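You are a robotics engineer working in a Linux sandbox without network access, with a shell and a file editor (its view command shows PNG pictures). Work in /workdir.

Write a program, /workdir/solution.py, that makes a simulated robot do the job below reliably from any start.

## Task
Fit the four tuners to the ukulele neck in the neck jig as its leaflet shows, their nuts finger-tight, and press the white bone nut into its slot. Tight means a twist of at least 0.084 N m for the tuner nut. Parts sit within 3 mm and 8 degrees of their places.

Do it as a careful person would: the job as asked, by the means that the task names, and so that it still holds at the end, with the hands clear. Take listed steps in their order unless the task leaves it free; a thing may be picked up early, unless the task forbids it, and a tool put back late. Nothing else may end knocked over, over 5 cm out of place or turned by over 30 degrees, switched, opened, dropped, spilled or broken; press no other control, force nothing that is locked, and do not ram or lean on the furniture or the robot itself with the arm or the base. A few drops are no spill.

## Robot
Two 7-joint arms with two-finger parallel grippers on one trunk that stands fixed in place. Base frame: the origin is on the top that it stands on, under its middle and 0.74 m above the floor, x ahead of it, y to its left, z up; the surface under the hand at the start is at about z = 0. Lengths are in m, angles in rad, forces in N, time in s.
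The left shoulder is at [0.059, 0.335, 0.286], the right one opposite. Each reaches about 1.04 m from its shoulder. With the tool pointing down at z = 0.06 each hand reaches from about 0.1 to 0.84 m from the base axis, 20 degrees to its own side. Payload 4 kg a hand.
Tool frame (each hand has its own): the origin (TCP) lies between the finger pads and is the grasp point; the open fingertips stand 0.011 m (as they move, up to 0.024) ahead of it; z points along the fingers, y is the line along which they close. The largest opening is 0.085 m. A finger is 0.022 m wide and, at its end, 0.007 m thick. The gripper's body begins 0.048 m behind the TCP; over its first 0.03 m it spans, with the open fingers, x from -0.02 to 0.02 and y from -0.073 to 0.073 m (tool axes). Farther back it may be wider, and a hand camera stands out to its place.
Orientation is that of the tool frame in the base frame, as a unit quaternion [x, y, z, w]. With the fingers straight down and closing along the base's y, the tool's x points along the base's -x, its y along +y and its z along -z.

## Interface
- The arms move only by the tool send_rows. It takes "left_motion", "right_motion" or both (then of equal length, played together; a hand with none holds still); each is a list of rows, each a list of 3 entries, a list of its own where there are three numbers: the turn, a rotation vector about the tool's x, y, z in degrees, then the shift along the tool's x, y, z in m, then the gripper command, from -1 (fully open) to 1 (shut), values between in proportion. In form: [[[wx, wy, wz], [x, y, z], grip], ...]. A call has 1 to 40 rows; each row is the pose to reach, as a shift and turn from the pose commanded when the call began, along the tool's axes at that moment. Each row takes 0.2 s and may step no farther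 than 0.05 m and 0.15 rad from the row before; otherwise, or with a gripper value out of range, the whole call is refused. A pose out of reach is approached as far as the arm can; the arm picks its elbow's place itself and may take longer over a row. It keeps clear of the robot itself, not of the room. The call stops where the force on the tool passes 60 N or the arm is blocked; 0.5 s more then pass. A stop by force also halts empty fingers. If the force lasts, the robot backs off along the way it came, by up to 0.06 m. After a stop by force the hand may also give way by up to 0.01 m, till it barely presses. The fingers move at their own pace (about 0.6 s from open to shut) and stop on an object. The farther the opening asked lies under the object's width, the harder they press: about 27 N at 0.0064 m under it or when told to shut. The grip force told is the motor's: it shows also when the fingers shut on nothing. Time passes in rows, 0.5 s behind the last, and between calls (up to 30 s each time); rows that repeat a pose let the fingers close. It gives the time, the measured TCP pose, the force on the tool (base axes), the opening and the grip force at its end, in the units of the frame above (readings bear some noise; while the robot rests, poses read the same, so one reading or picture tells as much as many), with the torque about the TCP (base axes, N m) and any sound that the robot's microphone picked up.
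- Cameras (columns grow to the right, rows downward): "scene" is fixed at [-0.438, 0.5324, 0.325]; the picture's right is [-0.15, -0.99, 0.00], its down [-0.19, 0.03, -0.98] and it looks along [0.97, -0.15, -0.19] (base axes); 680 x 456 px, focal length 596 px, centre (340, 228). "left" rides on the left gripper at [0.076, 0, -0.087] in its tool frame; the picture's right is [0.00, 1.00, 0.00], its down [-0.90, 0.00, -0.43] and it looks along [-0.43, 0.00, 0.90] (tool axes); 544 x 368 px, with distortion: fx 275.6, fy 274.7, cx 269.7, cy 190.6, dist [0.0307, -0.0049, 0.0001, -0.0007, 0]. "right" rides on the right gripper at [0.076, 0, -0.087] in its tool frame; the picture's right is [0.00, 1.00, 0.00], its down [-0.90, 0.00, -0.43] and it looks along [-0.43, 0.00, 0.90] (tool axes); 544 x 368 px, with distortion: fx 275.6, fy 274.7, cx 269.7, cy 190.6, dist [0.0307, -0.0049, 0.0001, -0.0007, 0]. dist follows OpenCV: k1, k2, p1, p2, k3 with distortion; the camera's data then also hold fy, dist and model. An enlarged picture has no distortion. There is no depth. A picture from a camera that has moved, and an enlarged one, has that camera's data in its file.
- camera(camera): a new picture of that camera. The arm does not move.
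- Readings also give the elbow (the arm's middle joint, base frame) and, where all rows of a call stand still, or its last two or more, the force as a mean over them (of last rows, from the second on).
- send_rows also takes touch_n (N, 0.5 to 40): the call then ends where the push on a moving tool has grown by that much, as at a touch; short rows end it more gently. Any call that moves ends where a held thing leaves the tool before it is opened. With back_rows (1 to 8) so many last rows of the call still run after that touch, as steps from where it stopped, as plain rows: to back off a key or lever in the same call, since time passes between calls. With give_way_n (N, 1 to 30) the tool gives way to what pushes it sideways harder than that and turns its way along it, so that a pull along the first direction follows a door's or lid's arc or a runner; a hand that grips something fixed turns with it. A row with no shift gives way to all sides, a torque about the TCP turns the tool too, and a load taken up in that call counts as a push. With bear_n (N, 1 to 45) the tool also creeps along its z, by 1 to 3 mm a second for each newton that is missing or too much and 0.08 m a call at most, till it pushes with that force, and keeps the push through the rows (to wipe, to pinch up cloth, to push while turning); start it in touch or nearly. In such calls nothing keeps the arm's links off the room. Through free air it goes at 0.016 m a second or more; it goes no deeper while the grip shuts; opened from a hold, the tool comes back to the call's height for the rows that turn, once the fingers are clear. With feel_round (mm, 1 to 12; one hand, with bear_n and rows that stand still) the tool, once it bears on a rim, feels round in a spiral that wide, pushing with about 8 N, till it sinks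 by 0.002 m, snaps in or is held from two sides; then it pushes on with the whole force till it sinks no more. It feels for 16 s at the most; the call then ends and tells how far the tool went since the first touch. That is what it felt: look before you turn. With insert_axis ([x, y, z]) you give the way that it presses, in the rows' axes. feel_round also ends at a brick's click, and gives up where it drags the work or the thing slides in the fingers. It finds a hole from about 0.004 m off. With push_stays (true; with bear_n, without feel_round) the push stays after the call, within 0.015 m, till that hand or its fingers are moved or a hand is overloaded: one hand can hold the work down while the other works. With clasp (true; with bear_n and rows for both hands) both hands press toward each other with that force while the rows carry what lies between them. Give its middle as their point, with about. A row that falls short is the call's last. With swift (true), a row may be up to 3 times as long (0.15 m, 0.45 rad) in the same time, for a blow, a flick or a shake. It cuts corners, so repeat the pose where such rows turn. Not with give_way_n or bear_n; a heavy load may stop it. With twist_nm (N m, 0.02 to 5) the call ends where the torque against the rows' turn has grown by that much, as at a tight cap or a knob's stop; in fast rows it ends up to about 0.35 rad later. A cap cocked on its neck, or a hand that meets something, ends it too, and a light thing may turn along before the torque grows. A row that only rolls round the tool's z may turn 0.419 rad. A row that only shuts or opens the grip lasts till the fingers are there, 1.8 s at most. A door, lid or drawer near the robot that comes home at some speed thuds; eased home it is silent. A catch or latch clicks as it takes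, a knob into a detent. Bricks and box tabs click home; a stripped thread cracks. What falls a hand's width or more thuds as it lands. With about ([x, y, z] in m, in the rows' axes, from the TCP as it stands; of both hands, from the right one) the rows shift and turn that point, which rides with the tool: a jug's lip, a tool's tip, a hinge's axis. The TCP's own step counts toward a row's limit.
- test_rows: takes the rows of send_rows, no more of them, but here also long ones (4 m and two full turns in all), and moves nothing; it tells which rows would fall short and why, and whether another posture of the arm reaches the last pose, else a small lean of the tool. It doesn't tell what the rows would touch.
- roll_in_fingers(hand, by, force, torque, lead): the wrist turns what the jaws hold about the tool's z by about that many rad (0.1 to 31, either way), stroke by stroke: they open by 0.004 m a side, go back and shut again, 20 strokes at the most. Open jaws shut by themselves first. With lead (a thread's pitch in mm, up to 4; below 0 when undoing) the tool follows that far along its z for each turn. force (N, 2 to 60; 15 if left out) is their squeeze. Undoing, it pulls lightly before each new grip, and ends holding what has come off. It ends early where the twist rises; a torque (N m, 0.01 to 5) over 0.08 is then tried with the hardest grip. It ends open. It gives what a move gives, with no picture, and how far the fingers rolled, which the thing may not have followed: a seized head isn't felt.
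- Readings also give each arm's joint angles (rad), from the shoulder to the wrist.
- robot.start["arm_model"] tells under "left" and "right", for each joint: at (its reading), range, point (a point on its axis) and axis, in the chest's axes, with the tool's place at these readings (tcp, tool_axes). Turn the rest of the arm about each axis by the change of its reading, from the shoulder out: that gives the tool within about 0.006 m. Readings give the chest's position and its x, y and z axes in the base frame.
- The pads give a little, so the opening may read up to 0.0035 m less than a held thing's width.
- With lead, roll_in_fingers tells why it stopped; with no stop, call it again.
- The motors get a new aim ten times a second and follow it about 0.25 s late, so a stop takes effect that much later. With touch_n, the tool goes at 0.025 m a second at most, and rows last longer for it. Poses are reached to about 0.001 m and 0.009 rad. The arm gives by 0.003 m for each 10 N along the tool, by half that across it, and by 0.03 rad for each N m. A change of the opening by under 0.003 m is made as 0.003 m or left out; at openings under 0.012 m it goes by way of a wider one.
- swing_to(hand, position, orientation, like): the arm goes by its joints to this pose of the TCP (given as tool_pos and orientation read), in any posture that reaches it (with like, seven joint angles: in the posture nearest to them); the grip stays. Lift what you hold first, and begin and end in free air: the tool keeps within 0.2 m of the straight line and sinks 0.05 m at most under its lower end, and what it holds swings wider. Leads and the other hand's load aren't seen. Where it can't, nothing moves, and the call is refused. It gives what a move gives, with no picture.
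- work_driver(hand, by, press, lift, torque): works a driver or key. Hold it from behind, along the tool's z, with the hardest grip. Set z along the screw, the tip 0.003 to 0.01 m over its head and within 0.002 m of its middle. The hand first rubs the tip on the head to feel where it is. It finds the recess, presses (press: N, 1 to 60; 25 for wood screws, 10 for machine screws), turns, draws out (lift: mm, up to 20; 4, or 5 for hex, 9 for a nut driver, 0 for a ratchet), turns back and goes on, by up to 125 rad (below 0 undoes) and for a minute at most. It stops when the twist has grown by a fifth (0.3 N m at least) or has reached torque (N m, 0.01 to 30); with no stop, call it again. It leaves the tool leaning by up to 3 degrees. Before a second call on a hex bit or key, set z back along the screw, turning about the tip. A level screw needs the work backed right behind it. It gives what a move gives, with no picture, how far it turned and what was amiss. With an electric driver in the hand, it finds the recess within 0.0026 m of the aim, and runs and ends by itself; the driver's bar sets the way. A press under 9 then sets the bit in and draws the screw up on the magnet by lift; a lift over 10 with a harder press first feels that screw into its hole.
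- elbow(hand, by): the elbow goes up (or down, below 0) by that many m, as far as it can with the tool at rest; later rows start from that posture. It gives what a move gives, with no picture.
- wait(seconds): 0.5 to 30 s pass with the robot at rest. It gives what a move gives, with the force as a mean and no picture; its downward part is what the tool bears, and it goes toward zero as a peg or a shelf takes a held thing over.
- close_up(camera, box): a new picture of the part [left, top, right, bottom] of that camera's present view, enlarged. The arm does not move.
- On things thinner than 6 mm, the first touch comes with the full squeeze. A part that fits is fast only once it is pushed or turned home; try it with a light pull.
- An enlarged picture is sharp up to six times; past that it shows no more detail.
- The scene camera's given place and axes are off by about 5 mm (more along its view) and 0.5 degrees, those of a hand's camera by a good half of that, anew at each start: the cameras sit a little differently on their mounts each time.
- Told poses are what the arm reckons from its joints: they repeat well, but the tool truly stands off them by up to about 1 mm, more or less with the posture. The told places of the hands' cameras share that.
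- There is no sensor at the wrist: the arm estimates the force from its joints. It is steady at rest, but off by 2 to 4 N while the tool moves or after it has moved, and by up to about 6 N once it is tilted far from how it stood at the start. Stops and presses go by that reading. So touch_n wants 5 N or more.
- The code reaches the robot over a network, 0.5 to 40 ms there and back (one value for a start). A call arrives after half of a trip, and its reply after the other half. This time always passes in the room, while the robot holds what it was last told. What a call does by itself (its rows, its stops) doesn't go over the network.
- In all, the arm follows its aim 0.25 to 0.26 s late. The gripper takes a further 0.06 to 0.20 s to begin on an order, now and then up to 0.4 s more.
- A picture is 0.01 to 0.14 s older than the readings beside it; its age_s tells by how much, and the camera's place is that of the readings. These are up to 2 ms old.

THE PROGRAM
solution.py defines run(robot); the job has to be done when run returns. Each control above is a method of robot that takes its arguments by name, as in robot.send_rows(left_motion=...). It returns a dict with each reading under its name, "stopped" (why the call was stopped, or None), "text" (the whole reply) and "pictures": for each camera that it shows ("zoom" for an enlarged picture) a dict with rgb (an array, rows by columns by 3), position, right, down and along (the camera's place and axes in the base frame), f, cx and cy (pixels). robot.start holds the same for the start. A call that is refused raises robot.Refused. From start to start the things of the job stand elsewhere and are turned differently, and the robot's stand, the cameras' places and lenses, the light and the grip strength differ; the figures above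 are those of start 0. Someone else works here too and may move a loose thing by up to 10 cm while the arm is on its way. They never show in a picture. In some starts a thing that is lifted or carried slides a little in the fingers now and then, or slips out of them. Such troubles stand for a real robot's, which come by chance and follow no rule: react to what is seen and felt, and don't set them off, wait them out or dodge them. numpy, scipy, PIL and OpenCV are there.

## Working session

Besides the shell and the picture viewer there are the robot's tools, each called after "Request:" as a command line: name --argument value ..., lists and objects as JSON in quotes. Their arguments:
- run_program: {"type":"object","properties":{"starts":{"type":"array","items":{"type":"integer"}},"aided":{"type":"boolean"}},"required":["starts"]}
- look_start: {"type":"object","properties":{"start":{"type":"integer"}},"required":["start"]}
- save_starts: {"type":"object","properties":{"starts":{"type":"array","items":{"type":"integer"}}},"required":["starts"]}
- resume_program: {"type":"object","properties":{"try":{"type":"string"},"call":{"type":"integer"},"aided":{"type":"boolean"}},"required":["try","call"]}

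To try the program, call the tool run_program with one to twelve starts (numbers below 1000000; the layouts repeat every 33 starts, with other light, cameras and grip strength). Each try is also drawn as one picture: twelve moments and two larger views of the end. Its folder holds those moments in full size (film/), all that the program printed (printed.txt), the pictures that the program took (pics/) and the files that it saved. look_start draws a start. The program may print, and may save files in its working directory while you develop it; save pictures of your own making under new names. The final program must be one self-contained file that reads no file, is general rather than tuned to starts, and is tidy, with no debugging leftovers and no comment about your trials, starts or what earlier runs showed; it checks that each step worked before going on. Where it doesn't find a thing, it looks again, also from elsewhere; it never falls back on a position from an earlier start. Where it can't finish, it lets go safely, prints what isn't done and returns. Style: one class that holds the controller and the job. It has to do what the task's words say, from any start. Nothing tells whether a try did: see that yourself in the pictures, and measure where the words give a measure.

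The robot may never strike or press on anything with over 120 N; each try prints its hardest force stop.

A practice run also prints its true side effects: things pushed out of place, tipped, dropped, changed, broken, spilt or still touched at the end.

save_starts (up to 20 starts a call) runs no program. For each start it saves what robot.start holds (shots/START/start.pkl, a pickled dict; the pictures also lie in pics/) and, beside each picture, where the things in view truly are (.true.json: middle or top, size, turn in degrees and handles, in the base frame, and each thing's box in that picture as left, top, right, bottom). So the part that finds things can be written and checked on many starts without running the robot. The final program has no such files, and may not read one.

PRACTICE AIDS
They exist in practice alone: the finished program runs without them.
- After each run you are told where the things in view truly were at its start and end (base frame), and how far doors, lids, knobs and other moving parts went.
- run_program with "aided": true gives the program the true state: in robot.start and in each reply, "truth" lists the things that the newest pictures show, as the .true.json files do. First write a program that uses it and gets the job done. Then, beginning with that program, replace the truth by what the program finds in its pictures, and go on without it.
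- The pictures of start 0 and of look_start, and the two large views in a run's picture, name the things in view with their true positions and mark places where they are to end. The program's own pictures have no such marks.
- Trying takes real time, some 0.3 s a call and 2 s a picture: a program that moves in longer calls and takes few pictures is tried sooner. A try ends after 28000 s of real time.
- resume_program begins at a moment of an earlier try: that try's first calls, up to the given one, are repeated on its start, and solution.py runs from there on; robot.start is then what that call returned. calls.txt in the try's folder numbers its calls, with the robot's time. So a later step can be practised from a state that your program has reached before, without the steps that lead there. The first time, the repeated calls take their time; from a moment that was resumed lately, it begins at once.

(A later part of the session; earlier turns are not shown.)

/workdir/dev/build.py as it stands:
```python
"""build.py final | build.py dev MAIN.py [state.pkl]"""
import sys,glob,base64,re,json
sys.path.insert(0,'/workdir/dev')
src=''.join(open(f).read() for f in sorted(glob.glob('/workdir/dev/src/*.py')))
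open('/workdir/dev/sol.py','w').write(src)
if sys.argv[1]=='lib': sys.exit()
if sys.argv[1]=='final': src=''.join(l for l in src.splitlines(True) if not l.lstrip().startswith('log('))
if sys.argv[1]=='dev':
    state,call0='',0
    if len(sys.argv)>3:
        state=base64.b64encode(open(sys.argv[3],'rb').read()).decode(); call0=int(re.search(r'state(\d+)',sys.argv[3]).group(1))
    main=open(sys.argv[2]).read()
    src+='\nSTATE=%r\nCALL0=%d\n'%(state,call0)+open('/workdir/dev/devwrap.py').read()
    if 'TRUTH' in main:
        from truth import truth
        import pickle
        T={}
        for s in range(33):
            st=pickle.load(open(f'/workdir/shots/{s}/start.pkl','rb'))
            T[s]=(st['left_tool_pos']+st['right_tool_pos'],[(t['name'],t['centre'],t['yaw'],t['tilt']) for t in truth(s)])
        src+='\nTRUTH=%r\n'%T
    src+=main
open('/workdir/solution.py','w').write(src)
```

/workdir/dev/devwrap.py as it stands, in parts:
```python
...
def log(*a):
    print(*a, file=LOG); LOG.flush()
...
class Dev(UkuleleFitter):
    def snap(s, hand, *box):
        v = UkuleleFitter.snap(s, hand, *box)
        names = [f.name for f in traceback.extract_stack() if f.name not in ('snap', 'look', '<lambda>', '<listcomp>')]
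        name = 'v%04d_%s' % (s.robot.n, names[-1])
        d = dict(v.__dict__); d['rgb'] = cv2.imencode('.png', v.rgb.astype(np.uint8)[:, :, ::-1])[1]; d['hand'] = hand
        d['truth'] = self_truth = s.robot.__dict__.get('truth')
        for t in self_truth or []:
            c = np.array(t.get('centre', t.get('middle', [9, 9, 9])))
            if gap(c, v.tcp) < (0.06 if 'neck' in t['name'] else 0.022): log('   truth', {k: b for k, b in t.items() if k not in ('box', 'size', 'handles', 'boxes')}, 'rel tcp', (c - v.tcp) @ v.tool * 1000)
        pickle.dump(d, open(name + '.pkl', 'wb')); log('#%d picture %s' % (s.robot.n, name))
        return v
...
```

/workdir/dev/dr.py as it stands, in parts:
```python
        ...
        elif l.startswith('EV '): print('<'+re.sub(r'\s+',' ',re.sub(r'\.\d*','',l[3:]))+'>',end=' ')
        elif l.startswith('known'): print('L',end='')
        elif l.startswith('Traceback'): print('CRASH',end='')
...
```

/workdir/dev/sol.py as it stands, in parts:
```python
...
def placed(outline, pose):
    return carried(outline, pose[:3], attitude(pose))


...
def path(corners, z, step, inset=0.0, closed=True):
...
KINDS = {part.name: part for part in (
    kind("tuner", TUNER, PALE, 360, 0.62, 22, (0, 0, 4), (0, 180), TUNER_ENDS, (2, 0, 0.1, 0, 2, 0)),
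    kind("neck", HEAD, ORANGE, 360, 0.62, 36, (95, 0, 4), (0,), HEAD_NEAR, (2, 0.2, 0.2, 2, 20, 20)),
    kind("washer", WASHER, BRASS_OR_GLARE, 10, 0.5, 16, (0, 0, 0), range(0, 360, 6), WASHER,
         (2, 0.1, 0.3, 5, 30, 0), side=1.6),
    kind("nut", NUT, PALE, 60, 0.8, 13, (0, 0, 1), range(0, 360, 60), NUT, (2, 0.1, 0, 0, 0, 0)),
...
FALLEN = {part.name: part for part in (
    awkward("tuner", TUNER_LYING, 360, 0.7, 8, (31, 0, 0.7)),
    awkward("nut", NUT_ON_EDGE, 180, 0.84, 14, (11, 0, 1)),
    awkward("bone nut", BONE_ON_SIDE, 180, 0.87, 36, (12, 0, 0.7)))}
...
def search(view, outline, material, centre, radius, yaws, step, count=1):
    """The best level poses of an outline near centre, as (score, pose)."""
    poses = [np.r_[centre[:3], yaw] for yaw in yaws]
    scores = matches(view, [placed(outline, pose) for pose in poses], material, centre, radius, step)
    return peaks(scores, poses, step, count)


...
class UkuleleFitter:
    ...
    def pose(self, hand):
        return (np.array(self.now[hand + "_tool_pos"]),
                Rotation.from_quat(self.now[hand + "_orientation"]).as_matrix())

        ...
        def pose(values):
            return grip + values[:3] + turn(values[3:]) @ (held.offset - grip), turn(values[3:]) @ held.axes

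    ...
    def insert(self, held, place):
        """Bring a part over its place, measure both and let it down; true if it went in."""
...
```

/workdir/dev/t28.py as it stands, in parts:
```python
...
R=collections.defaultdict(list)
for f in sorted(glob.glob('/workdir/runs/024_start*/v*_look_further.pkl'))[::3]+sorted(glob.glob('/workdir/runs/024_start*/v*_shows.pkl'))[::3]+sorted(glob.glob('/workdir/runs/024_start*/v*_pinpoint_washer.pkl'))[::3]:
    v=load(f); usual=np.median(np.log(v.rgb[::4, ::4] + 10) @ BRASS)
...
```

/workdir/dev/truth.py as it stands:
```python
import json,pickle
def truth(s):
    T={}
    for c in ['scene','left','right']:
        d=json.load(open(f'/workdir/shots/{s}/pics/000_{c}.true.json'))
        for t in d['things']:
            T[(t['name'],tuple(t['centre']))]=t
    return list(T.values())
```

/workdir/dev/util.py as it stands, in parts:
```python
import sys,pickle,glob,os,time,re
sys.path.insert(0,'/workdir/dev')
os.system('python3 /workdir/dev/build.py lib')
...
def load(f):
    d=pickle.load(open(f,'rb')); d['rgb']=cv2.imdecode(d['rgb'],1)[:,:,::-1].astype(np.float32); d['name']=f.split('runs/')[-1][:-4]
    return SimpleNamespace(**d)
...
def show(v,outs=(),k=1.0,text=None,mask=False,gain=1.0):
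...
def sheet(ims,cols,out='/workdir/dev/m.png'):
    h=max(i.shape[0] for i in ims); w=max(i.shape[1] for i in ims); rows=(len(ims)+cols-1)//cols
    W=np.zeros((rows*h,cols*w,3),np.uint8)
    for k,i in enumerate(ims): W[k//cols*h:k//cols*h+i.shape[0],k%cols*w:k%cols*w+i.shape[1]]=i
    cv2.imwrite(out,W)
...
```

```bash
cd /workdir; sed -i "s/elif l.startswith('known'): print('L',end='')/elif l.startswith('known'): print('L',end='')\n        elif l.startswith('== state'): print('|'+l.split()[2]+l.split()[4][0] if 'before' in l else '',end=' ')/" dev/dr.py; for s in 36 41 44 46; do python3 dev/dr.py runs/032_start$s | sed -E 's/L{5,}/L+/g; s/\(\( ?[^)]*\)//g' | cut -c1-520; done
```

```text
===== runs/032_start36
drop tuner 46 15: R#88 <at 75 86 23 tilt 36> P#97NO R#99 P#102(z-0) lost#105 MISS P#110(z0) P#113(z0) G <got 29> 
drop tuner -50 -16: R#122 <at -137 -41 23 tilt 4> P#131(z-0) G <got 13> 
drop tuner -34 -47: R#140 <at -35 -82 33 tilt 0> P#149NO R#151 P#154(z12) G <got 18> 
drop tuner -3 43: R#163 <at 14 60 33 tilt 0> P#172(z15) G <got 13> 
drop tuner -8 13: R#181 <at 87 13 23 tilt 90> P#190(z15 fallen) G RIGHT(2) f P#204(z-0) P#207(z-0) G <got 30> 
===== runs/032_start41
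drop washer 56 1: R#209 <at 54 2 37 tilt 0> P#214(z36) MISS P#227(z36) G <got 26> 
drop washer 28 0: R#240 <at 28 0 37 tilt 0> P#245(z36) MISS P#258(z36) G <got 26> 
drop washer -34 41: R#271 <at -47 89 1 tilt 0> P#276(z0) lost#281 MISS P#289(z0) lost#296 MISS P#303(z0) lost#309 MISS P#316(z0) G <got 53> |329w P#334(z0) lost#340 MISS P#347(z0) MISS P#360(z0) lost#367 MISS P#374(z0) MISS P#387(z0) G |403n P#406(z0) G |417n P#420(z0) G |431n P#435(z0) G P#450(z0) G 
drop nut -56 22: R#459 <at -56 23 39 tilt 0> P#462(z36) G <got 7> 
drop nut -52 -6: R#471 <at -52 -6 39 tilt 0> P#474(z36) G <got 7> 
drop nut 3 -26: R#483 <at 3 -26 39 tilt 0> P#486(z36) G <got 7> 
drop nut -57 15: R#495 <at -57 15 39 tilt 0> P#498(z36) G <got 7> |507n P#510(z36) G P#525(z-0) G 
drop bone nut 29 15: R#534 <at 47 -11 41 tilt 180> P#537NO R#539 P#542NO R#544 P#547(z36 fallen) P#550(z36 fallen) MISS P#558(z36 fallen) P#561(z36 fallen) <rake bone nut [49 -0 69] [ -0 -12 0] [ 8 -8 -0]> P#571(z36 fallen) MISS P#577(z36 fallen) MISS P#583(z36 fallen) MISS P#589(z36 fallen) MISS LLP#601NO R#603 P#606NO R#608 P#611NO R#613 P#616(z36 fallen) P#619(z36 fallen) MISS L+P#655NO R#657 L+<FAILED no bone nut was found> 
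===== runs/032_start44
drop washer -57 -32: R#233 <at -65 -36 13 tilt 180> P#238(z12) <rake washer [-64 -44 37] [ 0 -24 0] [23 -0 -0]> P#253(z12) lost#260 MISS P#267(z12) lost#273 lost#274 MISS P#281(z12) P#287(z12) MISS P#300(z12) MISS P#309(z12) lost#315 MISS P#322(z12) P#328(z12) lost#334 MISS P#342(z12) G <got 117> 
drop washer -26 45: R#355 <at -83 54 1 tilt 0> P#360(z0) G <got 13> 
drop washer -24 9: R#373 P#378(z38 t0.2) P#384(z38 t0.3) G <got 21> |399w P#404(z36) P#410(z36) MISS P#423(z36) MISS P#437(z36) lost#443 lost#445 MISS P#451(z36) MISS P#464(z36) MISS P#477(z36) MISS P#490(z36) MISS P#503(z36) P#509(z36) G |525n P#528(z0) G |539n P#542(z0) G lost#547 R#550 |550n P#553(z0) G |564n P#570(z0) G P#584NO R#586 P#589(z0) P#592(z0) G 
drop nut 60 35: R#601 <at 64 41 15 tilt 180> P#604(z15) <rake nut [57 45 45 ] [-0 12 0] [-12 0 -5]> P#613(z15) P#617(z15) MISS P#623(z15) <rake nut [63 49 45 ] [-0 12 0] [-9 1 -2]> P#633(z15) G <got 36> 
drop nut -30 -50: R#642 <at -30 -86 3 tilt 180> P#645(z0) G <got 7> 
drop nut 54 -35: R#654 <at 103 -49 3 tilt 180> P#657(z0) <rake nut [102 -55 30 ] [ 0 -24 0] [23 1 0]> P#667(z0) G <got 17> 
drop nut 58 -8: R#676 <at 45 -8 39 tilt 180> P#679(z36) G <got 7> |688n P#691(z36) G P#705(z-0) G 
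drop bone nut 69 -20: R#714 <at 69 -92 3 tilt 90> P#717(z-0 fallen) <rake bone nut [ 68 -91 29 ] [ 0 -12 0] [11 3 0]> P#727(z-0 fallen) G RIGHT(2) f RIGHT(3) f P#746(z-0) G <got 36> 
drop bone nut 41 -9: R#755 <at 44 -3 39 tilt 90> P#758(z36 fallen) MISS L+<FAILED no bone nut was found> 
===== runs/032_start46
drop washer 46 -49: R#203 <at 46 -49 13 tilt 0> P#208(z12) MISS P#221(z12) P#227(z12) <rake washer [ 49 -54 37] [24 0 0] [16 15 -0]> P#239(z12) MISS P#252(z12) MISS P#265(z12) lost#272 MISS P#279(z12) lost#284 MISS P#292(z12) lost#298 MISS P#305(z12) <rake washer [ 63 -47 37] [ 28 -28 0 ] [39 0 -3]> P#317(z0) P#323(z2 t0.2) <rake washer [ 85 -57 27 ] [ 28 -28 0 ] [40 0 -2]> P#335(z0) P#341(z0) lost#347 MISS P#354(z0) G <got 159> 
drop washer -32 17: R#367 <at -51 11 37 tilt 180> P#372(z36) MISS P#385(z36) lost#391 MISS P#398(z36) lost#403 MISS P#411NO R#414 P#419(z0) <rake washer [-86 21 25] [-16 16 0 ] [-21 -0 -0]> P#431(z0) MISS P#445(z0) G <got 86> 
drop washer 10 7: R#458 <at 9 12 37 tilt 0> P#463(z36) MISS P#476(z36) MISS P#490(z36) MISS P#503(z36) P#509(z36) MISS P#522(z36) P#528(z36) G <got 78> |541w P#546(z36) MISS P#559(z36) MISS P#572(z36) lost#579 MISS P#586(z36) MISS P#599(z36) P#605(z36) MISS P#618(z36) P#624(z36) <rake washer [-4 11 61] [ 8 -8 0 ] [12 -0 -0]> P#636(z36) lost#643 MISS P#650(z36) P#656(z36) <rake washer [-2 13 61] [ -0 -12 0] [ 8 -8 -0]> P#668(z36) MISS P#681(z36) lost#686 G |697n LP#703(z0) G |714n P#717(z0) G |728n P#731(z0) G P#745
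drop nut 6 -14: R#754 <at 6 -14 39 tilt 0> P#757(z36) G <got 7> 
drop nut 62 16: R#766 <at 50 17 39 tilt 180> P#769(z36) G <got 7> 
drop nut -61 -3: R#778 <at -61 -3 39 tilt 180> P#781(z36) G <got 7> 
drop nut -20 -34: R#790 <at -19 -34 39 tilt 180> P#793(z36) <rake nut [-19 -40 66] [ 16 -16 0 ] [23 0 -3]> P#802(z15) MISS P#810(z15) MISS P#818(z15) MISS P#826(z15) MISS P#834(z15 fallen) MISS P#841NO R#843 P#846NO R#848 P#851(z0 fallen) <rake nut [ 11 -67 37] [ -0 -24 0] [ 17 -17 -3]> P#860(z0) P#863(z0) <rake nut [ 11 -83 30] [-28 -28 0 ] [ 2 -38 0]> P#873(z0) G <got 87> |882n P#885(z0) G P#899(z-0) G 
drop bone nut 38 -15: R#908 <at 35 -2 39 tilt 90> P#911(z36 fallen) MISS P#919(z36 fallen) P#922(z36 fallen) <rake bone nut [53 -6 65] [-8 8 0 ] [-9 0 -0]> P#931(z36 fallen) MISS P#937(z36 fallen) MISS P#943(z36 fallen) MISS P#949(z36 fallen) MISS LP#958(z36 fallen) MISS L+<FAILED no bone nut was found> 
```

```bash
cd /workdir; for s in 51 54 59 60 63 45; do python3 dev/dr.py runs/032_start$s | sed -E 's/L{5,}/L+/g; s/lost#[0-9]+ //g; s/<rake [a-z ]*\[[^]]*\] (\[[^]]*\]) \[[^]]*\]>/rake\1/g; s/(P#[0-9]+\([^)]*\)) P#[0-9]+\([^)]*\)/\1/g' | cut -c1-420; done
```

```text
===== runs/032_start51
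drop washer -44 9: R#220 <at -44 10 38 tilt 0> L+P#243(z35) MISS P#256(z35) G <got 44> 
drop washer 42 -22: R#269 <at 42 -22 38 tilt 0> P#274(z35) MISS P#287(z35) G <got 26> 
drop washer 24 -4: R#300 <at 23 -4 38 tilt 0> P#305(z35) MISS P#318(z35) G <got 32> |337w P#342(z35) MISS P#355(z35) MISS P#375(z35) MISS P#389(z35) MISS P#408(z35) MISS P#422(z35) MISS P#441(z35) MISS P#460(z35) G |476n P#479(z0) G |490n P#493(z0) G |504n P#508(z0) G P#522(z0) G 
drop nut 51 7: R#531 <at 51 6 40 tilt 0> P#534(z35) G <got 10> 
drop nut 64 -28: R#546 <at 95 -87 4 tilt 0> P#549(z0) G <got 7> 
drop nut -51 -17: R#558 <at -51 -17 40 tilt 0> P#561(z35) G <got 7> 
drop nut 36 4: R#570 <at 37 4 40 tilt 0> P#573(z35) G <got 7> |582n P#585(z35) G P#599(z-0) G 
drop bone nut 85 54: R#608 <at 84 72 4 tilt 90> P#611(z-0 fallen) rake[16 16 0 ] P#620NO R#622 P#625NO R#627 P#630(z-0 fallen) G RIGHT(2) f P#647(z-0) G <got 43> 
drop bone nut 85 -37: R#656 <at 85 -38 18 tilt 0> P#659(z14) rake[ 28 -28 0 ] P#668NO R#670 P#673(z-0 fallen) rake[ 16 -16 0 ] P#682(z-0 fallen) G RIGHT(3) f P#696(z-0) G <got 44> 
drop bone nut 42 25: R#705 <at 42 25 42 tilt 0> P#708(z35) rake[16 16 0 ] P#720(z14 fallen) MISS P#731(z14 fallen) MISS P#739(z14 fallen) MISS P#747(z14 fallen) MISS P#755(z14 fallen) MISS LP#766(z14 fallen) G RIGHT(1) f P#780(z-0) G <got 79> 
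===== runs/032_start54
drop neck 88: R#108 <at 122 -7 48 tilt 55> <unseated (-24, -20)> R#112 <unseated (24, -20)> R#118 |120t L+P#144NO R#146 P#149NO R#151 L+P#184NO R#186 L+P#231NO R#233 P#236NO R#238 LP#244NO R#246 L+P#279NO R#281 L+P#299NO R#301 L+<FAILED no tuner was found> 
===== runs/032_start59
drop washer 58 -15: R#207 <at 57 -21 37 tilt 0> P#212(z36) G <got 13> 
drop washer 37 10: R#225 <at 39 10 37 tilt 0> P#230(z36) G <got 13> 
drop washer -27 46: R#243 <at -44 47 13 tilt 180> P#248(z12) rake[-8 8 0 ] P#267(z12) MISS P#280(z12) MISS P#294(z12) MISS P#313(z12) G <got 78> |326w P#331(z12) MISS P#344(z12) MISS P#358(z7 t1.1) rake[ 0 24 0] L+P#397(z7 t1.0) rake[ 0 24 0] L+P#439(z7 t1.0) rake[ 0 24 0] L+CRASH
===== runs/032_start60
drop neck 49: R#119 <at 105 -81 18 tilt 19> <unseated (24, -20)> R#131 |133t P#136NO R#138 LLP#147NO R#149 P#152NO R#154 P#158NO R#160 L+P#187NO R#189 LLP#198NO R#200 P#203NO R#205 L+<FAILED no tuner was found> 
===== runs/032_start63
drop washer -6 -46: R#259 <at -1 -53 13 tilt 0> P#264(z12) rake[ 0 -40 0] P#282NO R#285 LLP#296(z7 t1.2) rake[ 0 -24 0] P#315(z8 t1.2) P#321NO R#324 LP#332NO R#335 L+<FAILED no washer was found> |398n P#401(z0) G |412n P#415(z0) G |426n P#429(z0) G P#446(z0) G 
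drop nut -25 -10: R#455 <at -29 5 39 tilt 180> P#458(z36) G <got 10> 
drop nut 33 -5: R#470 <at 32 -5 39 tilt 180> P#473(z36) G <got 7> 
drop nut -64 1: R#482 <at -100 -9 7 tilt 90> P#485(z0 fallen) G RIGHT(1) f RIGHT(2) f RIGHT(2) f RIGHT(1) f P#520(z0 fallen) G RIGHT(1) f P#534(z0) G <got 59> 
drop nut 28 -55: R#546 <at 10 -99 7 tilt 90> P#549(z0 fallen) G RIGHT(2) f RIGHT(4) f P#571(z0) G <got 32> |583n P#586(z0) G P#603(z-0) G 
drop bone nut 19 29: R#612 <at -15 84 3 tilt 90> P#615NO R#617 P#620NO R#622 P#625NO R#627 P#630(z-0 fallen) G RIGHT(0) f P#646(z-0) G <got 38> 
drop bone nut 56 -36: R#655 <at 155 -78 3 tilt 90> L+P#679(z-0 fallen) G RIGHT(3) f P#696(z-0) G <got 45> 
drop bone nut 89 -2: R#705 <at 89 -2 50 tilt 0> P#708(z44) G <got 7> 
===== runs/032_start45
drop neck 88: R#109 <at 124 -9 49 tilt 51> <unseated (-24, 20)> R#115 <unseated (24, -20)> R#122 |124t P#127(z15 fallen) P#130NO R#132 P#135NO R#137 L+P#164(z15) MISS P#169NO R#171 LLP#180NO R#182 LLP#194NO R#196 P#199NO R#201 P#204NO short#205 R#206 LLP#215NO R#217 P#220(z15) MISS P#226NO R#228 P#231(z15 fallen) P#234NO R#236 P#239(z15) MISS P#245NO R#247 P#250(z15 fallen) P#253NO R#255 LLLLP#270NO R#272 LLLLP#287NO
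```

```bash
cd /workdir; python3 - <<'E'
import re,glob,numpy as np,ast
rows=[]
for f in sorted(glob.glob('runs/032*/log.txt')):
    L=open(f).read().split('\n'); T=[]; out=[]
    for i,l in enumerate(L):
        if 'picture' in l: Tp,T=T,[]; last=Tp if Tp else globals().get('last',[])
        if l.startswith('   truth') and 'brass' in l: T.append(ast.literal_eval(re.search(r'\{.*\}',l).group(0)))
        if l.startswith('grasp ') and ' washer ' in l:
            p,z,o=[np.array(x.split(),float) for x in re.findall(r'\[([^]]*)\]',l)]
            if abs(o[0])<9 or not last: continue
            t=min(last,key=lambda t:np.hypot(*(t['centre'][:2]-p[:2])))
            ws=[];F=None
            for m in L[i+1:i+12]:
                if m.startswith('grasped'): ok=m[8]; break
                k=re.search(r'p\[[^,]*, [^,]*, ([^]]*)\] F\[[^,]*, [^,]*, ([^]]*)\].*w(0\.\d+) f(\d+)',m)
                if k: ws.append((float(k.group(1))-p[2],float(k.group(2)),float(k.group(3))))
            ph=(np.degrees(np.arctan2(z[1],z[0]))-t['yaw'])%45
            out.append('%d%s%s'%(ph,ok if ok=='T' else ('!' if len(ws)<5 else ''),'+' if o[0]>0 else '')); rows.append((ph,ok=='T',ws[1][0]*1000,ws[1][1],o[0]>0,len(ws)<5))
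    print(f[5:16],' '.join(out))
r=np.array(rows,float)
for a in range(0,45,3):
    m=(r[:,0]>=a)&(r[:,0]<a+3)&(r[:,5]==0); print(a,int(m.sum()),int(r[m,1].sum()),end=' | ')
m=(abs(r[:,0]-22.5)<6); print(); print(np.round(r[m][:,:5],1).tolist())
E
```

```text
032_start36 
032_start41 24 19T 2 21T 13 30 44 29T 2 9 29 0 17T
032_start44 15 29 5 18! 39 7 28T 24T 39 14 25 43 17 35 7 22T
032_start45 
032_start46 4 38 10 33 37 1 5 24T 32 1 19 14 32T 38 8 32 1 20T 42 12+ 28 12 32 21 8+ 27T+
032_start51 6 24T 28 26T 8 27T 3 14 26 2 20 30 40 21T
032_start54 
032_start59 24T 25T 42 15 19 29T 7 25
032_start60 
032_start63 8 29
0 7 0 | 3 4 0 | 6 8 0 | 9 2 0 | 12 6 0 | 15 4 1 | 18 5 2 | 21 4 3 | 24 10 6 | 27 10 5 | 30 6 1 | 33 2 0 | 36 3 0 | 39 3 0 | 42 4 0 | 
[[24.0, 0.0, -0.2, 5.0, 0.0], [19.0, 1.0, 0.0, 4.0, 0.0], [21.0, 1.0, 0.1, 5.5, 0.0], [18.0, 1.0, 0.0, 5.9, 0.0], [18.0, 0.0, 16.7, 1.5, 0.0], [28.0, 1.0, 0.0, 4.1, 0.0], [24.0, 1.0, 0.2, 1.0, 0.0], [26.0, 0.0, -0.1, 3.7, 0.0], [17.0, 0.0, 0.1, 1.0, 0.0], [22.0, 1.0, 0.1, -0.7, 0.0], [24.0, 1.0, -0.2, 3.9, 0.0], [19.0, 0.0, -0.3, 2.6, 0.0], [21.0, 1.0, -0.1, 7.0, 0.0], [28.0, 0.0, -0.2, 7.3, 0.0], [21.0, 0.0, -0.1, 6.7, 0.0], [28.0, 1.0, 0.0, 2.0, 1.0], [24.0, 1.0, 0.3, 2.3, 0.0], [28.0, 0.0, 0.1, 5.0, 0.0], [26.0, 1.0, 0.1, 7.4, 0.0], [27.0, 1.0, 0.4, 1.3, 0.0], [27.0, 0.0, 0.4, 6.3, 0.0], [20.0, 0.0, 0.2, 2.9, 0.0], [22.0, 1.0, 0.2, 6.3, 0.0], [24.0, 1.0, -0.4, 3.9, 0.0], [25.0, 1.0, -0.4, 5.6, 0.0], [19.0, 0.0, -0.2, -0.4, 0.0], [25.0, 0.0, -0.3, 0.9, 0.0]]
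```

```bash
cd /workdir; python3 - <<'E'
import glob,pickle,re
last=None
for f in sorted(glob.glob('runs/032_start46/v0*.pkl'))[20:]:
    d=pickle.load(open(f,'rb')); T=d.get('truth') or []
    s=[(round(t['centre'][2]*1000),t['tilt']) for t in T if t['name']=='ukulele neck']
    tu=sorted((round(t['centre'][2]*1000),t['tilt']) for t in T if t['name']=='ukulele tuner' and t['centre'][2]>0.03)[-1:]
    k=(tuple(s),tuple(tu))
    if s and tu and k!=last: print(f[17:],k); last=k
E
grep -c . runs/032_start46/log.txt; for s in 41 44 46; do grep layout runs/032_start$s/log.txt; done; awk '/^#358 /,/^#372 /' runs/032_start59/log.txt | sed 's/q\[[^]]*\]//' | cut -c1-190
```

```text
v0077_shows.pkl (((11, 0),), ((33, 0),))
v0088_insert.pkl (((11, 0),), ((48, 0),))
v0093_shows.pkl (((11, 0),), ((33, 0),))
v0104_insert.pkl (((69, 0),), ((33, 0),))
v0118_pinpoint.pkl (((34, 0),), ((33, 0),))
v0963_look_further.pkl (((37, 1),), ((37, 0),))
1620
layout 10
layout 27
layout 20
#358 picture v0358_pinpoint_washer
#359 t651.9 send_ l n3  p[0.2559, -0.0462, 0.0918] F[-0.1, 1.6, 0.4] T w0.0697 f0  
washer 0.88 [ 0.2532 -0.0284  0.0057  0.     -0.0792 -1.0778]
pinpoint washer True [ 0.257  -0.0466  0.0122 -0.      0.      0.    ] [ 0.253  -0.0285  0.0071  0.     -0.0792 -1.0778] 
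#360 t658.1 send_ l n1  p[0.256, -0.0463, 0.0919] F[0.3, 1.4, 0.1] T w0.0700 f0  
#361 t669.3 swing l n0  p[0.2389, -0.0282, 0.0918] F[-0.3, -0.3, 0.4] T w0.0697 f0  
   truth {'name': 'brass tuner washer', 'centre': [0.252, -0.029, 0.007], 'yaw': 134.0, 'tilt': 118, 'foot_top_z': [-0.003, 0.017]} rel tcp [13.4335  1.0491 84.7451]
#362 picture v0362_pinpoint_washer
#363 t670.6 send_ l n3  p[0.1616, -0.0068, 0.0923] F[-0.3, 0.2, -1.2] T w0.0697 f0  
#364 picture v0364_pinpoint_washer
#365 t671.8 send_ l n3  p[0.2388, -0.0287, 0.0919] F[-0.2, -0.7, -1.1] T w0.0697 f0  
washer 0.77 [ 0.2526 -0.0288  0.0051 -0.     -0.0851 -1.0597]
pinpoint washer True [ 0.253  -0.0285  0.0071  0.     -0.0792 -1.0778] [ 0.2533 -0.0288  0.007  -0.     -0.0851 -1.0597] 
#366 t677.9 send_ l n1  p[0.2399, -0.0287, 0.0868] F[0.8, 0.3, -1.0] T w0.0000 f34  
#367 t678.6 send_ l n1  p[0.2399, -0.0288, 0.087] F[0.7, 0.2, -1.0] T w0.0000 f34  
#368 t682.1 send_ l n15 {'touch_n': 7.0} p[0.2395, -0.0293, 0.0294] F[-0.2, -0.5, 0.5] T[0.18, 0.03, -0.08] w0.0000 f32  
#369 t683.4 send_ l n4 {'bear_n': 5} p[0.239, -0.0295, 0.0273] F[-1.9, 0.2, 5.0] T[0.15, 0.12, -0.04] w0.0000 f32  
#370 t685.4 send_ l n7 {'touch_n': 14.0} p[0.2158, -0.0303, 0.0239] F[2.4, 1.2, 3.5] T[0.05, 0.13, -0.05] w0.0000 f34  
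EV rake washer [-18.4981  80.5633  31.5045] [ 0. 24.  0.] [-23.9208  -1.5703  -7.8503]
#371 t686.3 send_ l n2  p[0.2154, -0.0299, 0.0917] F[0.6, 0.6, 0.5] T w0.0000 f34  
#372 t691.0 swing l n0  p[0.3179, 0.2137, 0.3037] F[0.4, 0.1, -0.3] T w0.0000 f34  
```

```bash
cd /workdir; cat > dev/pv.py <<'E'
"""pv.py cols scale run:call ... : pinpoint pictures with the measured outline, and the following grasp"""
import sys; sys.path.insert(0,'/workdir/dev')
from util import *
ims=[]
for a in sys.argv[3:]:
    r,n=a.split(':'); d=glob.glob('/workdir/runs/'+r.replace('.','_start'))[0]; f=glob.glob(d+'/v%04d_*'%int(n))[0]; v=load(f)
    L=open(d+'/log.txt').read().split('\n'); i=[k for k,l in enumerate(L) if l.startswith('#%d picture'%int(n))][0]; outs=[]; txt=a
    for l in L[i+1:i+22]:
        if l.startswith('pinpoint') and not outs:
            name=re.match(r'pinpoint (.*?) (True|False)',l).group(1); pose=np.array(re.findall(r'\[([^]]*)\]',l)[-1].split(),float)
            part=FALLEN[name] if l.endswith('True') and name in FALLEN else KINDS[name]; outs.append(placed(part.outline,pose)); txt+=' z%.0f'%(pose[2]*1000)+(' NO' if ' False [' in l else '')
        elif l.startswith('forms'): txt+=l[5:]
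        elif l.startswith('grasp ') and len(outs)==1:
            p=np.array(re.findall(r'\[([^]]*)\]',l)[0].split(),float); gz=p[2]
        elif 'touch_n' in l and 'gz' in globals(): txt+=' short%.0f'%(1000*(float(re.search(r'p\[[^,]*, [^,]*, ([^]]*)\]',l).group(1))-gz)); del gz
        elif re.search(r' f[2-4]\d',l) and 'w=' not in txt: txt+=' w='+re.search(r'w0.0(\d+)',l).group(1)
        elif 'picture' in l and outs: break
    ims.append(show(v,outs,k=float(sys.argv[2]),text=txt))
sheet(ims,int(sys.argv[1]))
E
python3 dev/pv.py 3 0.78 032.46:802 032.46:818 032.44:617 032.51:720 032.41:550 032.44:758 032.46:949 032.63:321 032.63:282
```

```text
(no output)
```

View /workdir/dev/m.png

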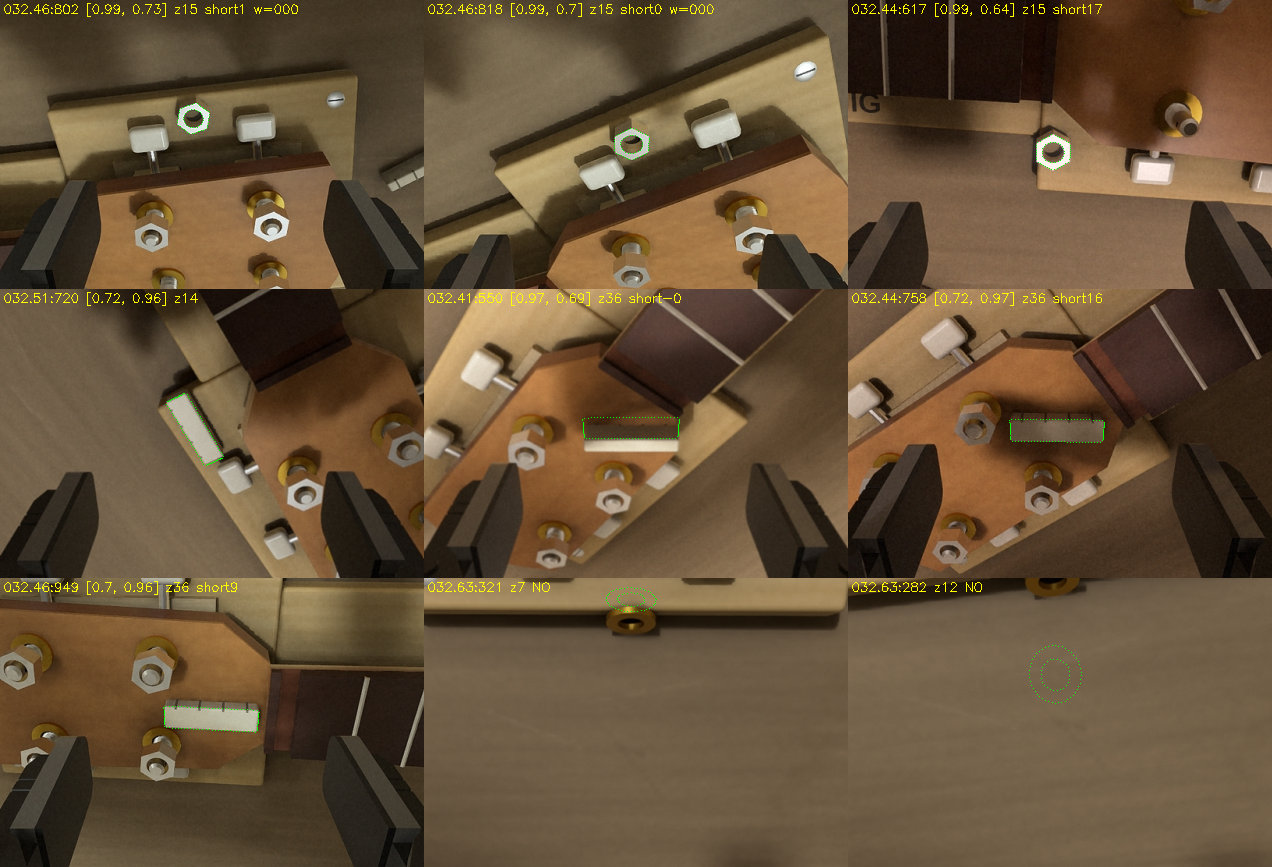

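```bash
cd /workdir; awk '/^#949 /,/^#963 /' runs/032_start46/log.txt | sed 's/q\[[^]]*\]//' | grep -v truth | cut -c1-210; python3 - <<'E'
import glob,pickle
for f in sorted(glob.glob('/workdir/runs/032_start46/v09[3-6]*.pkl')):
    T=pickle.load(open(f,'rb')).get('truth') or []
    print(f[-22:],[(t['name'][-5:],round(t['centre'][2]*1000),t['tilt']) for t in T if t['name'] in('ukulele neck','white bone nut')])
E
```

```text
#949 picture v0949_pinpoint
forms [0.7, 0.96]
pinpoint bone nut True [0.6092 0.4282 0.036  2.3496] [0.6094 0.4284 0.036  2.3494] True
grasp left bone nut [0.6015 0.4394 0.0624] z axis [-0.022  -0.1056 -0.9942] offset [-11.7619   0.      27.249 ]
#950 t1679.3 send_ l n1  p[0.6009, 0.4391, 0.0867] F[0.9, 0.5, 0.2] T w0.0452 f0  
#951 t1681.3 send_ l n7 {'touch_n': 7.0} p[0.6013, 0.4393, 0.071] F[-0.8, 0.8, 2.5] T[-0.12, 0.1, 0.26] w0.0452 f1  stopped in row 7 (left hand): the force on the tool changed by as much as was asked; the comma
#952 t1682.0 send_ l n1  p[0.6013, 0.4393, 0.0918] F[0.0, 1.6, -1.0] T w0.0452 f0  
grasped False
#953 t1686.4 swing l n0  p[0.694, 0.3616, 0.2986] F[-2.0, 1.4, -0.3] T w0.0452 f0  
#954 picture v0954_look_further
#955 picture v0955_look_further
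known nu:0.94(0.636,0.357,0) boTrue:0.91(0.610,0.427,36)
#956 t1695.3 send_ l n1  p[0.6939, 0.3616, 0.2986] F[-2.0, 1.4, -0.3] T w0.0704 f0  
#957 t1699.8 swing l n0  p[0.6031, 0.4365, 0.0922] F[-0.3, 0.1, 0.2] T w0.0704 f0  
#958 picture v0958_pinpoint
forms [0.68, 0.96]
pinpoint bone nut True [0.6097 0.4266 0.036  2.3038] [0.6094 0.4282 0.036  2.3479] True
grasp left bone nut [0.6064 0.4342 0.0638] z axis [-0.2369  0.1126 -0.965 ] offset [-13.0372  -0.      25.4799]
#959 t1701.8 send_ l n3  p[0.6062, 0.434, 0.0868] F[-0.6, -0.3, 0.2] T w0.0452 f0  
#960 t1703.6 send_ l n6 {'touch_n': 7.0} p[0.6081, 0.4344, 0.0662] F[0.7, 1.3, 5.2] T[-0.18, -0.15, 0.34] w0.0459 f2  
#961 t1704.3 send_ l n1  p[0.6061, 0.4345, 0.0892] F[-1.0, 0.8, 0.2] T w0.0452 f0  
grasped False
#962 t1709.0 swing l n0  p[0.5913, 0.2588, 0.3052] F[0.3, 0.3, 0.2] T w0.0452 f0  
#963 picture v0963_look_further
t46/v0931_pinpoint.pkl [(' neck', 34, 0), ('e nut', 39, 90)]
t46/v0937_pinpoint.pkl [(' neck', 34, 0), ('e nut', 39, 90)]
t46/v0943_pinpoint.pkl [(' neck', 34, 0), ('e nut', 39, 90)]
t46/v0949_pinpoint.pkl [(' neck', 34, 0), ('e nut', 39, 90)]
v0954_look_further.pkl [(' neck', 34, 0), ('e nut', 39, 90)]
v0955_look_further.pkl [(' neck', 34, 0), ('e nut', 39, 90)]
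t46/v0958_pinpoint.pkl [(' neck', 34, 0), ('e nut', 39, 90)]
v0963_look_further.pkl [(' neck', 37, 1), ('e nut', 42, 90)]
v0964_look_further.pkl [(' neck', 37, 1), ('e nut', 42, 90)]
v0966_look_further.pkl [(' neck', 37, 1), ('e nut', 42, 90)]
v0967_look_further.pkl [(' neck', 37, 1), ('e nut', 42, 90)]
v0969_look_further.pkl [(' neck', 37, 1), ('e nut', 42, 90)]
```

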